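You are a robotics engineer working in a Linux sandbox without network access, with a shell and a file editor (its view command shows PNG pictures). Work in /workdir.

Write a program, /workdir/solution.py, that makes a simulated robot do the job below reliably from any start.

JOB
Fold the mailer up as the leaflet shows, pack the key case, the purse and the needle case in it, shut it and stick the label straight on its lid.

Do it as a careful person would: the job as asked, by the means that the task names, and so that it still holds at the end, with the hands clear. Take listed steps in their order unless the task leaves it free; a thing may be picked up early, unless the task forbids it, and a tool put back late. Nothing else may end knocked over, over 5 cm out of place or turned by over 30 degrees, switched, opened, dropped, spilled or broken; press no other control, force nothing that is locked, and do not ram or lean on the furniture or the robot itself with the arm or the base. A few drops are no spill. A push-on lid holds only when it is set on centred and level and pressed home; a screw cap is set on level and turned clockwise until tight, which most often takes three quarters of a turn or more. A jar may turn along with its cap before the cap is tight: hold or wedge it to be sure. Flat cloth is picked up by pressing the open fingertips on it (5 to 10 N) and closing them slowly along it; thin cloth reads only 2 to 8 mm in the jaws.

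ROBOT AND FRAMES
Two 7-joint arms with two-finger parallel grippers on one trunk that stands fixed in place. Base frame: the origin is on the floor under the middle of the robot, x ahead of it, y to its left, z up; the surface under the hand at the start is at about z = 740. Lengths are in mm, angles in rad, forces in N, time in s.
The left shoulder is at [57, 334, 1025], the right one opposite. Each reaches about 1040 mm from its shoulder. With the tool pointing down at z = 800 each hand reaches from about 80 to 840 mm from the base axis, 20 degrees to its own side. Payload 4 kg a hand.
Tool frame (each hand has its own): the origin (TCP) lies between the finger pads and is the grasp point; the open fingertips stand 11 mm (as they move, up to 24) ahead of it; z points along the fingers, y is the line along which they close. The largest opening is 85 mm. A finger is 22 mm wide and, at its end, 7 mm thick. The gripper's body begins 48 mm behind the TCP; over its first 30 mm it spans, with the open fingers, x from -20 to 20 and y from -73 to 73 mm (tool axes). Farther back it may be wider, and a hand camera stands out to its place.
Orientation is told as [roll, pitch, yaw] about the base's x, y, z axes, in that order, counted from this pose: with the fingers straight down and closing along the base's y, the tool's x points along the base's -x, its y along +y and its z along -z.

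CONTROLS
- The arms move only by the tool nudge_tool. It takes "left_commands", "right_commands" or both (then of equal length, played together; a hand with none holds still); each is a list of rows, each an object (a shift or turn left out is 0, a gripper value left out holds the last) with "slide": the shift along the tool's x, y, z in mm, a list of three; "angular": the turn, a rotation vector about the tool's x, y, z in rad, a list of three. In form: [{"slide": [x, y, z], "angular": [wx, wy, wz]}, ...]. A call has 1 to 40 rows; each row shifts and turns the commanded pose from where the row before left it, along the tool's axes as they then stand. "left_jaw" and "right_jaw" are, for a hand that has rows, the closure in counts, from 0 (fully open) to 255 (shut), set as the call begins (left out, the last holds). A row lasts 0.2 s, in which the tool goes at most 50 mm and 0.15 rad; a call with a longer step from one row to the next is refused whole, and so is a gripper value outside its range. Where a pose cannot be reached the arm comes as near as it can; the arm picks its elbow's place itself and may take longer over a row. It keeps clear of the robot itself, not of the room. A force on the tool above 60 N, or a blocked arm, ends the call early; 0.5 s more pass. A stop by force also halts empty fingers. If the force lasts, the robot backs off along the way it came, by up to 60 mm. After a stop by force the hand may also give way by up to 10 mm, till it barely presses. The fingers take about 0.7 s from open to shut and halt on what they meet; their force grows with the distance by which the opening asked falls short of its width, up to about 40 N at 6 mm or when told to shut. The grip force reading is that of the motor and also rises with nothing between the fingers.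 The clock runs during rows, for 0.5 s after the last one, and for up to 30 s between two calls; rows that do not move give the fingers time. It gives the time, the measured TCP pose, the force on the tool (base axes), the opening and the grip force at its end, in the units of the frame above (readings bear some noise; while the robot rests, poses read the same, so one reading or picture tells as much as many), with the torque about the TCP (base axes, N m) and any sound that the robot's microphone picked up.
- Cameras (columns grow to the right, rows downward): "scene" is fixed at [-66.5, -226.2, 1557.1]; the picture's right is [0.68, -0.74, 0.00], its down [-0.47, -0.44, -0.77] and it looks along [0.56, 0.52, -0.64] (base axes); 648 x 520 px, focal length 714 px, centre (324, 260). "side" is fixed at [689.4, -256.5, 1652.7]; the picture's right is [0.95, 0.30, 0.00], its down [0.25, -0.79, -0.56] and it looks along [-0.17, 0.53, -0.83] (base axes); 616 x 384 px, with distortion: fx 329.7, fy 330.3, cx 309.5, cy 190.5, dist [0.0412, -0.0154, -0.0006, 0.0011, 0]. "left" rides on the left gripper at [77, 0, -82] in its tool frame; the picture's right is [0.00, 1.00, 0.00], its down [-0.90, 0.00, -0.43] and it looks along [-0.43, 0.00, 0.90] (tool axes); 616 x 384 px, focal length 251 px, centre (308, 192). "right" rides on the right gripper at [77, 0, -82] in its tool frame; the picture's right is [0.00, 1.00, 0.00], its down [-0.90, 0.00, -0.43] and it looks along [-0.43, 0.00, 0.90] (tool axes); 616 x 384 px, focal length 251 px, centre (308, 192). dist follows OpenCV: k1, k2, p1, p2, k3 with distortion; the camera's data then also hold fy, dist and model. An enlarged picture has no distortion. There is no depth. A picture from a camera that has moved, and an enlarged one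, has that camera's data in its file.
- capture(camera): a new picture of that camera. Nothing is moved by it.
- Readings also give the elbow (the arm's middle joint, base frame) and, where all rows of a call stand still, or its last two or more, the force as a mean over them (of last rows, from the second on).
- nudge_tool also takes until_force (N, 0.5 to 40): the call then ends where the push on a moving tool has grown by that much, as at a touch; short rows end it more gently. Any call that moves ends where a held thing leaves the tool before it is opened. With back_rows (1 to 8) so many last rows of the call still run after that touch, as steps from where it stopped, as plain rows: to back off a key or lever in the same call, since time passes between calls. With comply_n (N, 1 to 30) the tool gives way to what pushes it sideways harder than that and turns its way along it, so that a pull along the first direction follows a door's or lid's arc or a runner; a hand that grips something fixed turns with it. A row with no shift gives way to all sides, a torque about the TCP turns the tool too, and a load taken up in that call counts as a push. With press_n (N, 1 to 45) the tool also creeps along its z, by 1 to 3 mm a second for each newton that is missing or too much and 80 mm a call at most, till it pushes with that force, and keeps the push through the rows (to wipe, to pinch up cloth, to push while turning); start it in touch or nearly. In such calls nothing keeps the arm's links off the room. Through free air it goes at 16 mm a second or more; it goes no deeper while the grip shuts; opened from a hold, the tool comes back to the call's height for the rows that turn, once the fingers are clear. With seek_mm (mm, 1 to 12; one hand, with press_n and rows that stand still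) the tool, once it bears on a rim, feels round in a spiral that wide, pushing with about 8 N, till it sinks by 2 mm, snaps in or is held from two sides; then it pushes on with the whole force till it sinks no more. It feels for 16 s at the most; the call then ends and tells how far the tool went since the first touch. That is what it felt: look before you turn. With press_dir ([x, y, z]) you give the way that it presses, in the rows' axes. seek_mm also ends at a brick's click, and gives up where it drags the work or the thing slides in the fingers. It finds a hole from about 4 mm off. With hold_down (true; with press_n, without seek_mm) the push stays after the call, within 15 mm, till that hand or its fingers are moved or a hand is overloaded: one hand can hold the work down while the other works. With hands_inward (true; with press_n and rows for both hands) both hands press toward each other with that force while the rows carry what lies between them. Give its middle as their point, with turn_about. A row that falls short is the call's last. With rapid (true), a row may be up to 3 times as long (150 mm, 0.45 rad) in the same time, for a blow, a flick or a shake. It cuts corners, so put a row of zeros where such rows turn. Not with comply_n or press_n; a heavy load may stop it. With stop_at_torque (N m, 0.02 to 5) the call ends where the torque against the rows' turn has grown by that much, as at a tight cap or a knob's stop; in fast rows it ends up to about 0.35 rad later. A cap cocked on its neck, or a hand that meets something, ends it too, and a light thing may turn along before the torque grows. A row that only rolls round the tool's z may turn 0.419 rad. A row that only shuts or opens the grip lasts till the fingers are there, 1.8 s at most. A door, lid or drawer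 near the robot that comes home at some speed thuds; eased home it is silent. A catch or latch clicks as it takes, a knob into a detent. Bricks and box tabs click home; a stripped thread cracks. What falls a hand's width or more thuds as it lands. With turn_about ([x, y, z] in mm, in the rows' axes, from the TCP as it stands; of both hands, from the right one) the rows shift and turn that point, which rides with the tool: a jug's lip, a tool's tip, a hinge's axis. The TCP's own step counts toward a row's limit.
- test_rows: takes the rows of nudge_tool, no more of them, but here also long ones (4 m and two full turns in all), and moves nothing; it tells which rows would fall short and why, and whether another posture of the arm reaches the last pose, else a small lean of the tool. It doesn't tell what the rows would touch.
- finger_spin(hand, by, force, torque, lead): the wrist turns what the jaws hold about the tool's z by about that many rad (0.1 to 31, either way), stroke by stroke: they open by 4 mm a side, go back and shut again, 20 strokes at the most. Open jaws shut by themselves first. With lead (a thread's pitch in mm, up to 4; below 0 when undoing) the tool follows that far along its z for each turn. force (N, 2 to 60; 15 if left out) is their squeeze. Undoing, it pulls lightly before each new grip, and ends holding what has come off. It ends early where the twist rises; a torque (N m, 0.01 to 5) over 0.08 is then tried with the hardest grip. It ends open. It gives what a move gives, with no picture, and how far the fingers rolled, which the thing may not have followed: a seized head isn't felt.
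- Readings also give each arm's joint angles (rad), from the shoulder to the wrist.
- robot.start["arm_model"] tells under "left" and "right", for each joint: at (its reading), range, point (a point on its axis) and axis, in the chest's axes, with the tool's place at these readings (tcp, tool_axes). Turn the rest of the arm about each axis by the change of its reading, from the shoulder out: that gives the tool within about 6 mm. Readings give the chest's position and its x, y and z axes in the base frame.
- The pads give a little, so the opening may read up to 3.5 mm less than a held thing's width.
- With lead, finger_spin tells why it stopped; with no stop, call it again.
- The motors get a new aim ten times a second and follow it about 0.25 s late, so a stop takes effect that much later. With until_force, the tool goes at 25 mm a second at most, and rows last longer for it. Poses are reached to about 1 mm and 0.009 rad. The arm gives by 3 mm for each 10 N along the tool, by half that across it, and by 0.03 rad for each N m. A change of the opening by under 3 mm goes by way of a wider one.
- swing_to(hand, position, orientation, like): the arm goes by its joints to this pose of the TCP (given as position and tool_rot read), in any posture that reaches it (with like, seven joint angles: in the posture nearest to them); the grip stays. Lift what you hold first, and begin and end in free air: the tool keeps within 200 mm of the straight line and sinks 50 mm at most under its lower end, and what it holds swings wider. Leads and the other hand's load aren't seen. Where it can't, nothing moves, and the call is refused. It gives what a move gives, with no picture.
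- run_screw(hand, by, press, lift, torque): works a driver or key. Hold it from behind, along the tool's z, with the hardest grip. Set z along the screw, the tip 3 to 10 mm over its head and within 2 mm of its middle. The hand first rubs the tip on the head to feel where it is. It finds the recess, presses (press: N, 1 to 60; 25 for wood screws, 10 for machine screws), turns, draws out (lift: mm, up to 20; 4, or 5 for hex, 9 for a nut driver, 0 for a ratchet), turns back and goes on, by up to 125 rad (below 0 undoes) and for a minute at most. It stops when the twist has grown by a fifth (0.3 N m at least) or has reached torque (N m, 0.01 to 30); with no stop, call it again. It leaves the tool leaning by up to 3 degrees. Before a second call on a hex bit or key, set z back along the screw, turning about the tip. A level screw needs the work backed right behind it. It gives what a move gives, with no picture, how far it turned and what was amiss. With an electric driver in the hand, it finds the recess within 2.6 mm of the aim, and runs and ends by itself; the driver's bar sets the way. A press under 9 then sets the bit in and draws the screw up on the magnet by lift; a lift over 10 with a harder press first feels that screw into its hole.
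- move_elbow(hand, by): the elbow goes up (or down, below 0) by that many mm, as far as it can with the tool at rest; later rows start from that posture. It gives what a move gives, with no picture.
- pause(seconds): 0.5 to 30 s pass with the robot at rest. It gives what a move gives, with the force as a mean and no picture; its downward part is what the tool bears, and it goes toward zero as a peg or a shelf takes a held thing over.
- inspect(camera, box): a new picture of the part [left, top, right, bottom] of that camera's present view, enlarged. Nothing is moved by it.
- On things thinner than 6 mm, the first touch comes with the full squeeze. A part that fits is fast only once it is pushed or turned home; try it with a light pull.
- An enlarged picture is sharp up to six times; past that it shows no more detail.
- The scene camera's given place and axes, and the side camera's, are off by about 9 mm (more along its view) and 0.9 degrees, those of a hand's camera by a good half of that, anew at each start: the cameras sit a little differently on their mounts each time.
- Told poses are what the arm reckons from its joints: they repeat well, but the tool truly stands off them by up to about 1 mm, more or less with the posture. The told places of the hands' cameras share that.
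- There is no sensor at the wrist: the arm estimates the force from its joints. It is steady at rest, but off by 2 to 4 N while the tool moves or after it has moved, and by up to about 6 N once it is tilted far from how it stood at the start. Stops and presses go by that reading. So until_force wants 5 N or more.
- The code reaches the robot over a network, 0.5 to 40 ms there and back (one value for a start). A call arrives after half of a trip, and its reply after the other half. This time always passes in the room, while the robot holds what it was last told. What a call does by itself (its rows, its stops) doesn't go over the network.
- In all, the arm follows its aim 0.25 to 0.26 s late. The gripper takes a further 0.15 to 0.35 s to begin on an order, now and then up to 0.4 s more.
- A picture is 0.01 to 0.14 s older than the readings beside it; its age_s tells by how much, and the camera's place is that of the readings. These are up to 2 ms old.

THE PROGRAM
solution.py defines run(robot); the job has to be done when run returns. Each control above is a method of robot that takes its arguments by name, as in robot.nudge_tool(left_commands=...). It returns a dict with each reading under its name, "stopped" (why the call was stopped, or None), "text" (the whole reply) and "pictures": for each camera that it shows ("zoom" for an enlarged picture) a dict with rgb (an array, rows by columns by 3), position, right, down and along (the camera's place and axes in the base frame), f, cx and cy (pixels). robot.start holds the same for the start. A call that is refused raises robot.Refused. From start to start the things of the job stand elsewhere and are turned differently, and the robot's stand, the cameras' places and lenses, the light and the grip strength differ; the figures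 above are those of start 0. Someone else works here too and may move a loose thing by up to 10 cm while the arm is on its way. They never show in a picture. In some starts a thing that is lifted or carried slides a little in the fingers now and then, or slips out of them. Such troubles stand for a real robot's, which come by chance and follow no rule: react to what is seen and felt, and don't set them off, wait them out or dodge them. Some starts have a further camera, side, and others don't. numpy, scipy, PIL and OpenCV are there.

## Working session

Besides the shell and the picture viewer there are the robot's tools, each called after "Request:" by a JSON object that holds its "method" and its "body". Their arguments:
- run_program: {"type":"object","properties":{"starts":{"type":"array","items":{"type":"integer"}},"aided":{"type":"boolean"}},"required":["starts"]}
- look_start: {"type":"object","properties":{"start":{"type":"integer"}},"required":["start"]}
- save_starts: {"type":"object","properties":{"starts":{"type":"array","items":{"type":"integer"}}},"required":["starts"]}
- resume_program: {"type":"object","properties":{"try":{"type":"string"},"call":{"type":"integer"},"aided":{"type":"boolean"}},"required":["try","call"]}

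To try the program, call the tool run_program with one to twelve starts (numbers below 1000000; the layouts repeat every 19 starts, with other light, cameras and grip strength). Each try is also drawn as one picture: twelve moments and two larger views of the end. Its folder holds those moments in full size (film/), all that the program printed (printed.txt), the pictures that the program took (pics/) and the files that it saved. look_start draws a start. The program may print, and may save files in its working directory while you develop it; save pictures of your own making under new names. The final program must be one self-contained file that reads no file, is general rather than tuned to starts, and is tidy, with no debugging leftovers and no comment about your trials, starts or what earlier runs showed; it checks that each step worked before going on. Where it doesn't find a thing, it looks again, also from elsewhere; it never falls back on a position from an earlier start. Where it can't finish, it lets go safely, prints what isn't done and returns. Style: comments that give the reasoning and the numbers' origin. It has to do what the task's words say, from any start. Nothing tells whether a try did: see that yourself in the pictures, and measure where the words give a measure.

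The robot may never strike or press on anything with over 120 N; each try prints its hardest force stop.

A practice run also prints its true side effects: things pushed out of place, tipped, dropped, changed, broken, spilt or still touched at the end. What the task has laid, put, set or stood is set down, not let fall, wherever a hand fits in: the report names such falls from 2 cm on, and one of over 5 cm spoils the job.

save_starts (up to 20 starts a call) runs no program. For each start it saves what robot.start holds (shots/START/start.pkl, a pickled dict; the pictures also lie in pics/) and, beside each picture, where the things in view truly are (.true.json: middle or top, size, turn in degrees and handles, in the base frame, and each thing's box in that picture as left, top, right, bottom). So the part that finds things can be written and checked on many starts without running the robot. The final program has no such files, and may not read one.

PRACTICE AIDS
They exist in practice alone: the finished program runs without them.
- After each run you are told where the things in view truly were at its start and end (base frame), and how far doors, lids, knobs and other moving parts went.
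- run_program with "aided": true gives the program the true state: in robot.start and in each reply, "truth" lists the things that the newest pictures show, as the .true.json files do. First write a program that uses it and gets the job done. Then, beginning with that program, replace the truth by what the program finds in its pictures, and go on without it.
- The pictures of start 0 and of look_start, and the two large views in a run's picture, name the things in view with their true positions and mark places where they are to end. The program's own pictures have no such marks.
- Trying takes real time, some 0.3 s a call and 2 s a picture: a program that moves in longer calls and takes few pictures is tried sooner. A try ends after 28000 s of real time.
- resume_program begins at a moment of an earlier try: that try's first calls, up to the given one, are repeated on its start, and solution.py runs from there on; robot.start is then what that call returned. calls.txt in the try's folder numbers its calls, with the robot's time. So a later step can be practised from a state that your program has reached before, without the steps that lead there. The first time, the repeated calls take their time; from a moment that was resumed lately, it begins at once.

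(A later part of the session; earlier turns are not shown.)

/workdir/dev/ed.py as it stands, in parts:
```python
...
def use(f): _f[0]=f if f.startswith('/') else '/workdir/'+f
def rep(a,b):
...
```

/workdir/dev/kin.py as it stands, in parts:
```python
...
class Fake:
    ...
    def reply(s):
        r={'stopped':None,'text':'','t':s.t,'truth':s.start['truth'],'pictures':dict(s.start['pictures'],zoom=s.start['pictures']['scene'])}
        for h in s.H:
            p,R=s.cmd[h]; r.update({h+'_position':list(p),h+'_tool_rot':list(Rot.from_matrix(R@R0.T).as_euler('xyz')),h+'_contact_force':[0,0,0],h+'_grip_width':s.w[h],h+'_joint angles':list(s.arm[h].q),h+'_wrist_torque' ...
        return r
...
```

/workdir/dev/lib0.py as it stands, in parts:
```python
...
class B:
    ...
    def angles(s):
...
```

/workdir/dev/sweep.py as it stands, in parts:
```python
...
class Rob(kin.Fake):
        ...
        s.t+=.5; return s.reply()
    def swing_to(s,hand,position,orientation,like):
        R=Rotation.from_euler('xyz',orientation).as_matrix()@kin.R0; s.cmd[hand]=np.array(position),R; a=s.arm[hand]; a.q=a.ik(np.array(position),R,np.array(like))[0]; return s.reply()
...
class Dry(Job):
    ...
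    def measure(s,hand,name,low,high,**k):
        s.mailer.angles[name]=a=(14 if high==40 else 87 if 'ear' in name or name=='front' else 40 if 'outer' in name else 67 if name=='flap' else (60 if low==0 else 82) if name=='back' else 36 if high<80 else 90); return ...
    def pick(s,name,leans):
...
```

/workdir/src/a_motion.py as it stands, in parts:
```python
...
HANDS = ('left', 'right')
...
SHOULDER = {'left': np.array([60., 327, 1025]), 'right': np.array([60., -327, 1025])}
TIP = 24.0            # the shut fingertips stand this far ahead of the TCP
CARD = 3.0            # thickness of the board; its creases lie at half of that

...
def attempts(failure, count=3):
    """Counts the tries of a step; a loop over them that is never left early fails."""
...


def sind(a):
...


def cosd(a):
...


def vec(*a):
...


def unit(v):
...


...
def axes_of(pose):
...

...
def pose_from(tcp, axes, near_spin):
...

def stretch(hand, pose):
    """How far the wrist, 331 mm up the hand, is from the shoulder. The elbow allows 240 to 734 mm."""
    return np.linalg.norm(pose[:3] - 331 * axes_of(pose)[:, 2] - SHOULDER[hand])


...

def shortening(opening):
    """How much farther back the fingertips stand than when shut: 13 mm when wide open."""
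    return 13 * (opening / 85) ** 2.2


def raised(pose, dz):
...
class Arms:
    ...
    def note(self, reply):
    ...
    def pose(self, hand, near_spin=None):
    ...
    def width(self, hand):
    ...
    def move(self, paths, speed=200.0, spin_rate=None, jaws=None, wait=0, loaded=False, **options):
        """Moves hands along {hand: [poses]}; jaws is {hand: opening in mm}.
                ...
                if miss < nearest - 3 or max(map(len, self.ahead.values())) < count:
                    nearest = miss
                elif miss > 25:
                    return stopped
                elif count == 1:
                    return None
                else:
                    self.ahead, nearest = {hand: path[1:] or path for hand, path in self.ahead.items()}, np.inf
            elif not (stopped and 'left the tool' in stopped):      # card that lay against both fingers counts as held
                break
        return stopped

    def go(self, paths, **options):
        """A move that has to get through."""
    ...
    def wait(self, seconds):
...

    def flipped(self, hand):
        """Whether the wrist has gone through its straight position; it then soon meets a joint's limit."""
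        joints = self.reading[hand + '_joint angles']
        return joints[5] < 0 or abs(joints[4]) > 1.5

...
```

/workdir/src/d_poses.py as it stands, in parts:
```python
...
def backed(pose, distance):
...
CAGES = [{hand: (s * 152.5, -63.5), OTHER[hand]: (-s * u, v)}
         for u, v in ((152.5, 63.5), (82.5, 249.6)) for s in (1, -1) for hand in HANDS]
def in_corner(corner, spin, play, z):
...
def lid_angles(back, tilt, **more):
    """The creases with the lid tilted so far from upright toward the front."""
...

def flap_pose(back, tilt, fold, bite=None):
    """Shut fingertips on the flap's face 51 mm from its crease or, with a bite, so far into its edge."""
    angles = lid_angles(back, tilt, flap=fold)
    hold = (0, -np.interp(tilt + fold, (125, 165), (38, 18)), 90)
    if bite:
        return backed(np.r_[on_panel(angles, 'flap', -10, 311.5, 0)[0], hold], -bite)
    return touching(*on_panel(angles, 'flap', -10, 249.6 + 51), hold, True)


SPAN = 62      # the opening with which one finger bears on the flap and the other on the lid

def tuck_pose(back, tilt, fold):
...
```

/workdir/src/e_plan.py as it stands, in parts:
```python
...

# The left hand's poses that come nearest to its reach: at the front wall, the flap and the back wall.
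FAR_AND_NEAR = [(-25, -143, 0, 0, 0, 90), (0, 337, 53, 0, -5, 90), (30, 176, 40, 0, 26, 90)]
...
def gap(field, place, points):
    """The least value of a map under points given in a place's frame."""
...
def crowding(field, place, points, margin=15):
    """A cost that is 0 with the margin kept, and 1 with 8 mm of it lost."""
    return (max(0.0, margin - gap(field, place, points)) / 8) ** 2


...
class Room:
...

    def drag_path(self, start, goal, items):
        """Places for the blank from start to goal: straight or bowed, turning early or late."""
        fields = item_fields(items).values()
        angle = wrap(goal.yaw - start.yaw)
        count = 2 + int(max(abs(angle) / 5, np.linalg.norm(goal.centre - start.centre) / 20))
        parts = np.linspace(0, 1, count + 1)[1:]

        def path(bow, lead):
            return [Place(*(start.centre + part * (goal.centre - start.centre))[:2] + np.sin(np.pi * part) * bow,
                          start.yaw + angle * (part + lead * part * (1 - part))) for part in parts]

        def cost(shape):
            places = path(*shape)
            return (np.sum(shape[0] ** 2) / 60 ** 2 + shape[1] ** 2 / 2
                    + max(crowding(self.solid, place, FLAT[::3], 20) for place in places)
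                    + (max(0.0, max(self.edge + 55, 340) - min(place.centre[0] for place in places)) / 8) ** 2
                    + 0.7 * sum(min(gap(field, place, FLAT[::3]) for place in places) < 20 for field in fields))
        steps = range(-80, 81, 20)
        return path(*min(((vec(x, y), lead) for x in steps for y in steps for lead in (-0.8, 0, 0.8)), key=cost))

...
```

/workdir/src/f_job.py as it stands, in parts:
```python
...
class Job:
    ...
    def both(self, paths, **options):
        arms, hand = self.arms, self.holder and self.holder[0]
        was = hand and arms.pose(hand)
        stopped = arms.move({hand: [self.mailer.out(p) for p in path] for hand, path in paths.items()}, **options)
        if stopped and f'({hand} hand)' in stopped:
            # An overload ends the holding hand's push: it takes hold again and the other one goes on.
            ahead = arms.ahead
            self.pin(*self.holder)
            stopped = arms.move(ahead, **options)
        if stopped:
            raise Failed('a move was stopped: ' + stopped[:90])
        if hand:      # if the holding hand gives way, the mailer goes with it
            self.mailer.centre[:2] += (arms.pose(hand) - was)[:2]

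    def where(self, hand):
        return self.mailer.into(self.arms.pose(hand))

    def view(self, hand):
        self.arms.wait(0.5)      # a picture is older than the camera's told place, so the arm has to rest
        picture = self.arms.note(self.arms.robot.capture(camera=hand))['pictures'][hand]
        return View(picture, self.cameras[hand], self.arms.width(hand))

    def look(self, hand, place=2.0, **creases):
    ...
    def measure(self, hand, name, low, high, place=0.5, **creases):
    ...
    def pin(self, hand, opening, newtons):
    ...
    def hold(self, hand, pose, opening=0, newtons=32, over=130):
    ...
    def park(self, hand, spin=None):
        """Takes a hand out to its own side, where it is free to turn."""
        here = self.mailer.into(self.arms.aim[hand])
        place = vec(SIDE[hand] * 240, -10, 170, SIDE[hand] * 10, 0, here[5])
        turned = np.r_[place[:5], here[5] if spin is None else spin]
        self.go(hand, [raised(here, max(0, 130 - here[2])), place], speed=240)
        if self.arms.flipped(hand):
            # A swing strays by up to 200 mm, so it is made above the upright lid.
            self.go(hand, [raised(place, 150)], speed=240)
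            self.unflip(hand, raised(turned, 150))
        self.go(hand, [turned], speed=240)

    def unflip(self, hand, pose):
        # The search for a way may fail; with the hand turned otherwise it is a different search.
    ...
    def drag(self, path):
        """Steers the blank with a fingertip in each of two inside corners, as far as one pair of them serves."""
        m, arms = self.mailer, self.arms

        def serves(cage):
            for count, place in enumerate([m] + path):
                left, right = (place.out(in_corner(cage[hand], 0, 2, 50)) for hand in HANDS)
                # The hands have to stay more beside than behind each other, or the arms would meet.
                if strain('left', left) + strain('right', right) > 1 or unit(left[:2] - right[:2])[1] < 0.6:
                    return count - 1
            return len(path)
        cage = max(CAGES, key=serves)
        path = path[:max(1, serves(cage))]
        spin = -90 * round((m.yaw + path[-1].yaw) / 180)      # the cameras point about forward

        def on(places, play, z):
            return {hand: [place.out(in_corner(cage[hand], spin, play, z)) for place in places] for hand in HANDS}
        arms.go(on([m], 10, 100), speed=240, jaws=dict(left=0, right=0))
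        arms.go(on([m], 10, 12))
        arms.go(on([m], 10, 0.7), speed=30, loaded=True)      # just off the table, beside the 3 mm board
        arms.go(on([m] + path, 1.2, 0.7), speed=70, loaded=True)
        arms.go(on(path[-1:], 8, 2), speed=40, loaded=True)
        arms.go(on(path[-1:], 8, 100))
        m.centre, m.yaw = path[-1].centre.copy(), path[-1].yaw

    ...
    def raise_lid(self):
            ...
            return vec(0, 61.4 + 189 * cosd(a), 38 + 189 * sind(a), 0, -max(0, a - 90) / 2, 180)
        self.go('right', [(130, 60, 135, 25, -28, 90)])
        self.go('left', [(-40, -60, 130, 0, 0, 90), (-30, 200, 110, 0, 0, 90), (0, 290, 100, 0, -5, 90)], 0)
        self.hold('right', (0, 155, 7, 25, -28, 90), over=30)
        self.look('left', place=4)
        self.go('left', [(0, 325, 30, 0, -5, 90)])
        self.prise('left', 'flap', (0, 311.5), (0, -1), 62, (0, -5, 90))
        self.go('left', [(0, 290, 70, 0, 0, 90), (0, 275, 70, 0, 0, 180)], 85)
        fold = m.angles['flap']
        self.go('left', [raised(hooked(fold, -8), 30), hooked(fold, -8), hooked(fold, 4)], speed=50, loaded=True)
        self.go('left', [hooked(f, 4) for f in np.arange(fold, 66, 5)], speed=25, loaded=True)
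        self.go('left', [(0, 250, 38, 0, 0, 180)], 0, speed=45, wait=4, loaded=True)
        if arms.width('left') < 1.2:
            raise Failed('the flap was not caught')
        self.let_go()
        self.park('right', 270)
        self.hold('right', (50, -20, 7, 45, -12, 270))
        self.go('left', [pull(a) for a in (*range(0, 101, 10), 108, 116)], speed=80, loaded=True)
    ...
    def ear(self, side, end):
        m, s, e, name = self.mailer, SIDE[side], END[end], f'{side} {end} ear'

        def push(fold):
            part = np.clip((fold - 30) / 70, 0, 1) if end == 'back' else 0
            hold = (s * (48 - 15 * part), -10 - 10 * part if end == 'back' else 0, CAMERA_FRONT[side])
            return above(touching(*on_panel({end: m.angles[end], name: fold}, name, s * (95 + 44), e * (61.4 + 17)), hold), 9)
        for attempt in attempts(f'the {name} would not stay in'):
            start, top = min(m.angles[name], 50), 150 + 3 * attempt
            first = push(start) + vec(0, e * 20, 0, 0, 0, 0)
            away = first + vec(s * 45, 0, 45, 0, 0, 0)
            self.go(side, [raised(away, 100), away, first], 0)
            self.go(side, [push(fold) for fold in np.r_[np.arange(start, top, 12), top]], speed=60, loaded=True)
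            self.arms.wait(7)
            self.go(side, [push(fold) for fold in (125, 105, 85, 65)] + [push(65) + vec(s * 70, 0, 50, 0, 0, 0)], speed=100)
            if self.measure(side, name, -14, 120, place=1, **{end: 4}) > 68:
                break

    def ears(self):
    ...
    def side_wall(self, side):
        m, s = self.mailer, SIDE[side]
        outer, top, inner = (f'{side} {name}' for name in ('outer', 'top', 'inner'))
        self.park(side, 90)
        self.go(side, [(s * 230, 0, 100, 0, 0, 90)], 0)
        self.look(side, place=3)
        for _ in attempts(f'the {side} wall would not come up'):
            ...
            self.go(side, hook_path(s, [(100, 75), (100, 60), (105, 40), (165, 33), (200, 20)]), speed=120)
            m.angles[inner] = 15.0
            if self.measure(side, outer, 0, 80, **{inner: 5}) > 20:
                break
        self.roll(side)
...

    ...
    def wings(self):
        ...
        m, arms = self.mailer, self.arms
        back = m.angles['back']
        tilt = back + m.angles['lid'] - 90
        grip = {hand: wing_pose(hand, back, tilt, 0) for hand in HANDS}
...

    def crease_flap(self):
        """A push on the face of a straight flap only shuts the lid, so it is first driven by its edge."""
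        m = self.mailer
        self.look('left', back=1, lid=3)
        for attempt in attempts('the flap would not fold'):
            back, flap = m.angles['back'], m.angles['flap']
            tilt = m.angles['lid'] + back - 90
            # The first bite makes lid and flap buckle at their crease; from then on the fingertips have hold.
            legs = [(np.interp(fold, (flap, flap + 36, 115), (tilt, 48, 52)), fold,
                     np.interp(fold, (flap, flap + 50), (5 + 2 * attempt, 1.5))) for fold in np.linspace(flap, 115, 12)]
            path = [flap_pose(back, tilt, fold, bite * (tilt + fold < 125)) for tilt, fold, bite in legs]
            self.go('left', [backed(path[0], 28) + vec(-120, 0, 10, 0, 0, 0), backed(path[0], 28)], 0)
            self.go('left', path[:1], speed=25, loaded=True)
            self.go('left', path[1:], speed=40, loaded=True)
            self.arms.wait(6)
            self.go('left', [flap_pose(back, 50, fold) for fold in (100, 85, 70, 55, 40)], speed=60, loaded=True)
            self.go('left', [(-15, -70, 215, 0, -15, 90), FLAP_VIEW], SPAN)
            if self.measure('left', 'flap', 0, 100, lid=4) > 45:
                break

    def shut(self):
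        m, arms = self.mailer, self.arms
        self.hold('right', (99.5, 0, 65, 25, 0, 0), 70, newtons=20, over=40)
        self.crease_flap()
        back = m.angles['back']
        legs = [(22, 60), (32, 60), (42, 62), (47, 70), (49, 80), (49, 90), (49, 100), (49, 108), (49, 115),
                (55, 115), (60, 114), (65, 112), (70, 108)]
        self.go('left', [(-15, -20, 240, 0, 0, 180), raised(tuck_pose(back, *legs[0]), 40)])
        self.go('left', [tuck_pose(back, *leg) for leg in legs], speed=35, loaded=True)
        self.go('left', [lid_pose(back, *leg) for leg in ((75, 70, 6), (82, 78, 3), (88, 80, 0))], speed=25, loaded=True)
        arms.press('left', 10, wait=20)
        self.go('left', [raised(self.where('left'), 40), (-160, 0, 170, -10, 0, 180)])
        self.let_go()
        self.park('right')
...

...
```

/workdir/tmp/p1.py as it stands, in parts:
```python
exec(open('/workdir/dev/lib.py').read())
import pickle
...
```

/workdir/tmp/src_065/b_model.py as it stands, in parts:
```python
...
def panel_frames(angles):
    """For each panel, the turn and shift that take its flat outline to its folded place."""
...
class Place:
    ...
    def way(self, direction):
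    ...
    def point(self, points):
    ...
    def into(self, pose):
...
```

View /workdir/tmp/m.png

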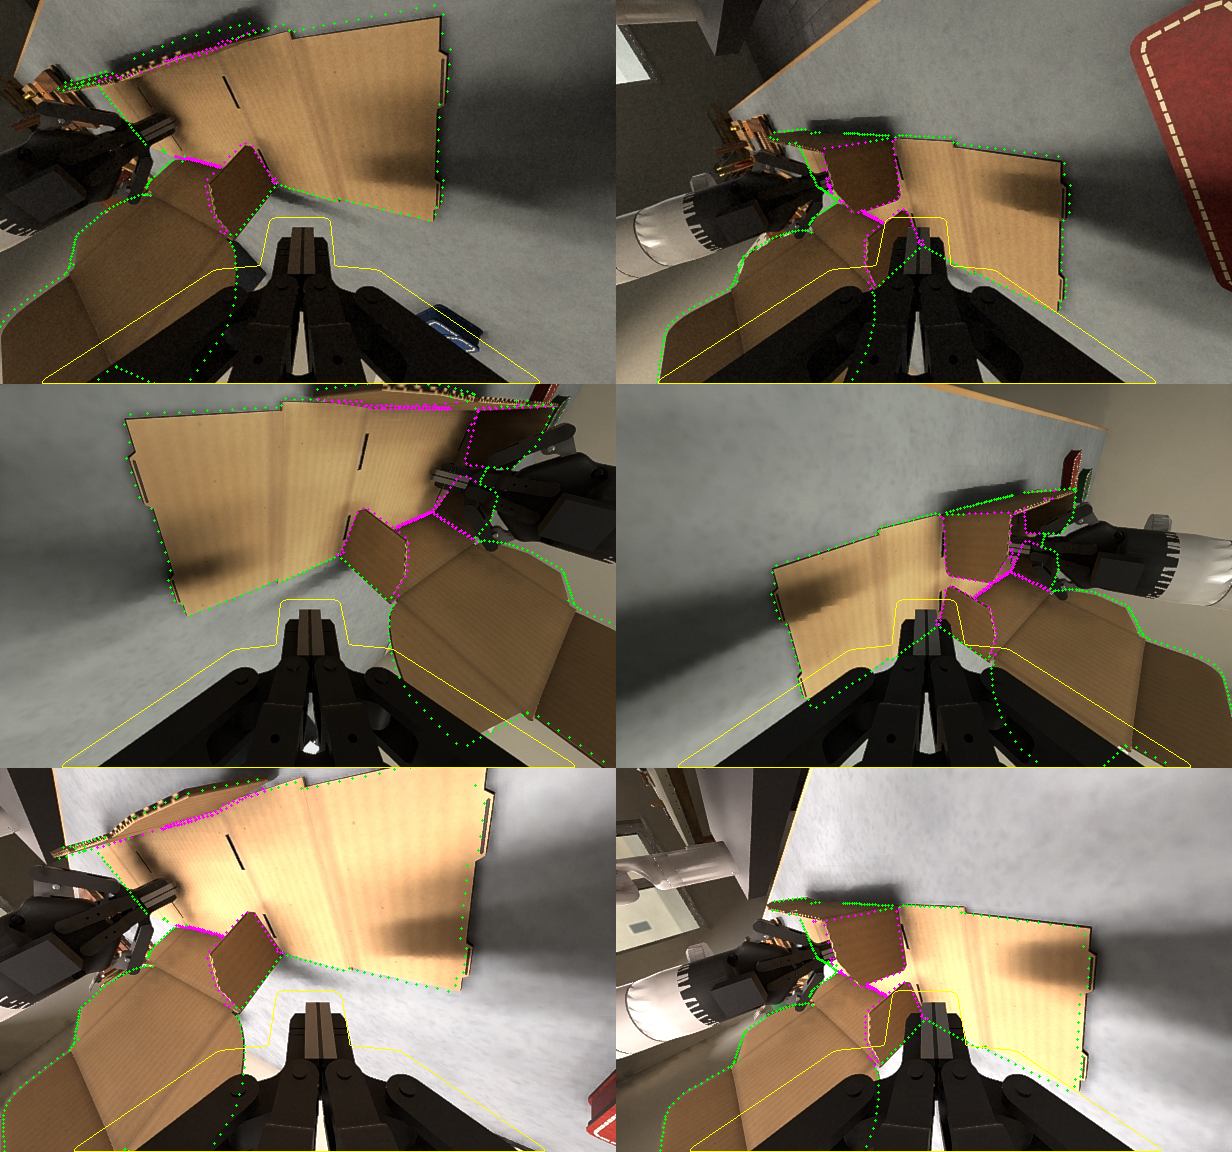

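```bash
cd /workdir; cp -r src tmp/src_067; cat > tmp/ed1.py <<'E'
import sys; sys.path.insert(0,'/workdir/dev')
from ed import *
use('/workdir/src/a_motion.py')
between('def stretch(','def shortening(','''def wrist_of(pose):
    return pose[:3] - WRIST * axes_of(pose)[:, 2]


def stretch(hand, pose):
    """How far the wrist is from the shoulder. The elbow allows 240 to 734 mm."""
    return np.linalg.norm(wrist_of(pose) - SHOULDER[hand])


def excess(value, limit, scale):
    """A cost that is 0 up to the limit, and 1 at `scale` beyond it."""
    return (np.maximum(0.0, value - limit) / scale) ** 2


def stretch_cost(distance):
    return excess(np.abs(distance - 487), 232, 5)      # keeps 15 mm from the elbow's limits


def strain(hand, *poses):
    return sum(stretch_cost(stretch(hand, pose)) for pose in poses)


''')
rep("CARD = 3.0 ","WRIST = 331.0         # and this far ahead of the wrist\nCARD = 3.0 ")
rep("""            elif not (stopped and 'left the tool' in stopped):      # card that lay against both fingers counts as held
                break
""","""            elif stopped and 'left the tool' in stopped:      # card that lay against both fingers counts as held
                wait //= 2
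            else:
                break
""")
rep("""    def flipped(self, hand):""",'''    def lift_elbow(self, hand):
        """The elbow drifts sideways as the wrist turns and stays there, where it may bar the other arm."""
        sideways = unit(np.cross(wrist_of(self.pose(hand)) - SHOULDER[hand], [0, 0, 1]))
        if abs((self.reading[hand + '_elbow'] - SHOULDER[hand]) @ sideways) > 70:
            self.note(self.robot.move_elbow(hand=hand, by=300))

    def flipped(self, hand):''')

use('/workdir/src/d_poses.py')
between('def flap_pose(','SPAN = 62','''def fork_pose(back, tilt, fold, aslant=1.0):
    """The right hand lying along the flap's crease, with the flap's corner between its fingers.

    It slopes by 12 degrees to keep its wrist 230 mm over the table; with `aslant` 0, only within the flap's plane.
    """
    axes, shift = panel_frames(lid_angles(back, tilt, flap=fold))['flap']
    z, normal = vec(-cosd(12), 0, -sind(12)), axes[:, 2]
    z = unit(z - (1 - aslant) * (z @ normal) * normal)
    x = unit(np.cross(z, normal))
    tip = axes @ vec(62, 249.6 + 50, 0) + shift
    return pose_from(tip - TIP * z, np.stack([x, np.cross(z, x), z], 1), 90)


''')

use('/workdir/src/e_plan.py')
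rep("""    return (max(0.0, margin - gap(field, place, points)) / 8) ** 2""","""    return excess(margin, gap(field, place, points), 8)""")
rep("""                    + (max(0.0, max(self.edge + 55, 340) - min(place.centre[0] for place in places)) / 8) ** 2
""","""                    + max(self.cage_costs(place).min() for place in places)
                    + excess(max(self.edge + 55, 340), min(place.centre[0] for place in places), 8)
""")
rep("""    def drag_path(""",'''    def cage_costs(self, place):
        """For each cage, how badly it suits there: the fingers have to be on the table and within reach,
        and the hands more beside than behind each other, or the arms would meet."""
        tips = place.point(CAGE_TIPS)
        between = tips[:, 0] - tips[:, 1]
        stretches = np.linalg.norm(tips + vec(0, 0, WRIST + 50) - [SHOULDER[hand] for hand in HANDS], axis=-1)
        return ((stretch_cost(stretches) + excess(self.edge + 15, tips[..., 0], 8)).sum(1)
                + excess(0.6, between[:, 1] / np.linalg.norm(between, axis=1), 0.05))

    def drag_path(''')
rep("""# The left hand's poses that come""","""CAGE_TIPS = np.array([[in_corner(cage[hand], 0, 2, 0)[:3] for hand in HANDS] for cage in CAGES])
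# The left hand's poses that come""")

use('/workdir/src/f_job.py')
between("        def serves(cage):","        spin = -90",'''        costs = np.array([self.room.cage_costs(place) for place in [m] + path])
        served = np.cumprod(costs <= costs.min(1, keepdims=True) + 1, axis=0).sum(0)
        cage, path = CAGES[served.argmax()], path[:max(1, served.max() - 1)]
''')
rep("""        m, arms = self.mailer, self.arms

        costs""","""        m, arms = self.mailer, self.arms
        costs""")
rep("""        arms.go(on([m], 10, 0.7), speed=30, loaded=True)      # just off the table, beside the 3 mm board
        arms.go(on([m] + path, 1.2, 0.7), speed=70, loaded=True)
        arms.go(on(path[-1:], 8, 2), speed=40, loaded=True)
""","""        # The tips rest on the table with about 3 N; held clear of it they would ride up on the 3 mm board.
        arms.go(on([m], 10, -1.5), speed=30, loaded=True)
        arms.go(on([m] + path, 1.2, -1.5), speed=70, loaded=True)
        arms.go(on(path[-1:], 8, 2), speed=40, loaded=True)
""")
rep("""        self.arms.wait(0.5)      # a picture""","""        self.arms.lift_elbow(hand)
        self.arms.wait(0.5)      # a picture""")
rep("""        self.go(hand, [turned], speed=240)
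""","""        self.go(hand, [turned], speed=240)
        self.arms.lift_elbow(hand)
""")
rep("""        if stopped and f'({hand} hand)' in stopped:
            # An overload ends the holding hand's push: it takes hold again and the other one goes on.
            ahead = arms.ahead
            self.pin(*self.holder)
            stopped = arms.move(ahead, **options)
""","""        ahead = arms.ahead
        if stopped and f'({hand} hand)' in stopped:
            # An overload ends the holding hand's push: it takes hold again and the other one goes on.
            self.pin(*self.holder)
            stopped = arms.move(ahead, **options)
        elif stopped and 'short by' in stopped:
            for free in set(HANDS) - {hand}:
                arms.lift_elbow(free)
            stopped = arms.move(ahead, **options)
""")
rep("""        fold = m.angles['flap']
""","""        arms.lift_elbow('left')
        fold = m.angles['flap']
""")
rep("""            if self.measure(side, name, -14, 120, place=1, **{end: 4}) > 68:
                break
""","""            # The camera sees the ear face on: enough to tell in from out, but not the degrees.
            if self.measure(side, name, -14, 120, place=1, **{end: 4}) > 45:
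                break
        m.angles[name] = 87.0
""")
rep("""            m.angles[inner] = 15.0
            if self.measure(side, outer, 0, 80, **{inner: 5}) > 20:""","""            m.angles[inner] = 25.0
            if self.measure(side, outer, 0, 80, **{inner: 10}) > 20:""")
between("    def crease_flap(","        back = m.angles['back']\n        legs = [(22",'''    def crease_flap(self):
        """A push on a straight flap only shuts the lid, so the right hand turns it like a key."""
        m, arms = self.mailer, self.arms
        for _ in attempts('the flap would not fold'):
            back, flap = m.angles['back'], m.angles['flap']
            # Under 25 degrees of tilt the wings slip out over the side walls.
            tilt = max(m.angles['lid'] + back - 90, 30)
            grip = fork_pose(back, tilt, flap, 0)
            self.park('right', grip[5])
            self.go('right', [backed(grip, 130), backed(grip, 50)], 70)
            self.go('right', [grip], speed=80)
            self.go('right', [grip], 0, wait=4, loaded=True)
            if arms.width('right') > 1.2:
                # A loose fork lets the flap slide and skew. Beyond 92 degrees the wing is in the finger's way.
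                self.go('right', [grip], 7, wait=2, loaded=True)
                self.go('right', [fork_pose(back, tilt + part * (35 - tilt), flap + part * (92 - flap), min(1, 3 * part))
                                  for part in np.linspace(0.1, 1, 10)], speed=40, loaded=True)
                arms.wait(8)
                self.go('right', [fork_pose(back, 35, fold) for fold in (80, 68, 56)], speed=60, loaded=True)
                m.angles.update(lid_angles(back, 35, flap=56.0))
            self.go('right', [m.into(arms.aim['right'])], 26, wait=2)
            self.go('right', [backed(m.into(arms.aim['right']), 130)], speed=120)
            self.look('left', lid=6, flap=8)
            if self.measure('left', 'flap', -20, 80, lid=4) > 40:
                break
        self.park('right', 0)

    def shut(self):
        m, arms = self.mailer, self.arms
        self.crease_flap()
        self.hold('right', (99.5, 0, 65, 25, 0, 0), 70, newtons=20, over=40)
        self.look('left', back=1, lid=3)
''')
rep("""        self.go('left', [(-15, -20, 240, 0, 0, 180), raised(tuck_pose(back, *legs[0]), 40)])""","""        self.go('left', [(-15, -20, 240, 0, 0, 180), raised(tuck_pose(back, *legs[0]), 40)], SPAN)""")
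E
python tmp/ed1.py; grep -n "FLAP_VIEW" src/*.py; sed -i "s/(14 if high==40 else 87 if 'ear'/(14 if high==40 else 56 if name=='flap' else 87 if 'ear'/" dev/sweep.py; sed -i "s/r.update({h+'_position':list(p),/r.update({h+'_elbow':list(s.arm[h].fk(s.arm[h].q)[2][3]),h+'_position':list(p),/" dev/kin.py; sed -i "s/^    def swing_to(s,hand/    def move_elbow(s,hand,by): return s.reply()\n    def swing_to(s,hand/" dev/sweep.py; python dev/sweep.py 453,285,-94;  python tmp/p1.py | cut -c1-170 | sed -n '4p;8p;18p'; python dev/sweep.py 3 17
```

```text
src/f_job.py:7:FLAP_VIEW = (-130, -50, 240, -15, -15, 90)
src/f_job.py:525:        self.go('left', [FLAP_VIEW], 85)
{'front_wall': 21, 'raise_lid': 17, 'back_wall': 79, 'ears': 211, 'ear_left_back': 74, 'ear_left_front': 94, 'ear_right_back': 79, 'ear_right_front': 91, 'true_wall_front': 117, 'true_wall_back': 122, 'side_wall_right': 40, 'lock_right': 49, 'side_walls': 57, 'slide': 237, 'side_wall_left': 40, 'lock_left': 48, 'pack_all': 146, 'wings': 34, 'shut': 57, 'label_lid': 23}
453,285,-94 t565 
3 A [435. 321.] -106.0 B [480. 260.] -102.0 235.0 low 8 feed -18 mid 8 high 13 late 28 path 8 moved 3 askew 5 1.2s
7 A [447. 333.] -98.0 B [500. 230.] -94.0 235.0 low 23 feed 4 mid 40 high 20 late 36 path -17 moved 1 askew 0 2.3s
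17 A [435. 345.] -106.0 B [485. 245.] -94.0 295.0 low 9 feed -11 mid 16 high -17 late 13 path 9 moved 0 askew 5 1.3s
3 feeder {'true_wall_back': 6} over {'side_wall_leftl': 120}
3 t597 shut r 19mm 0.09 J[7] at[539  -1 933]
17 feeder {'true_wall_back': 3} over {}
17 t595 shut r 46mm 0.21 J[7] at[572  52 933]
```

```bash
cd /workdir && wc -l src/*
```

```text
  281 src/a_motion.py
  160 src/b_model.py
  350 src/c_vision.py
  127 src/d_poses.py
  148 src/e_plan.py
  676 src/f_job.py
 1742 total
```

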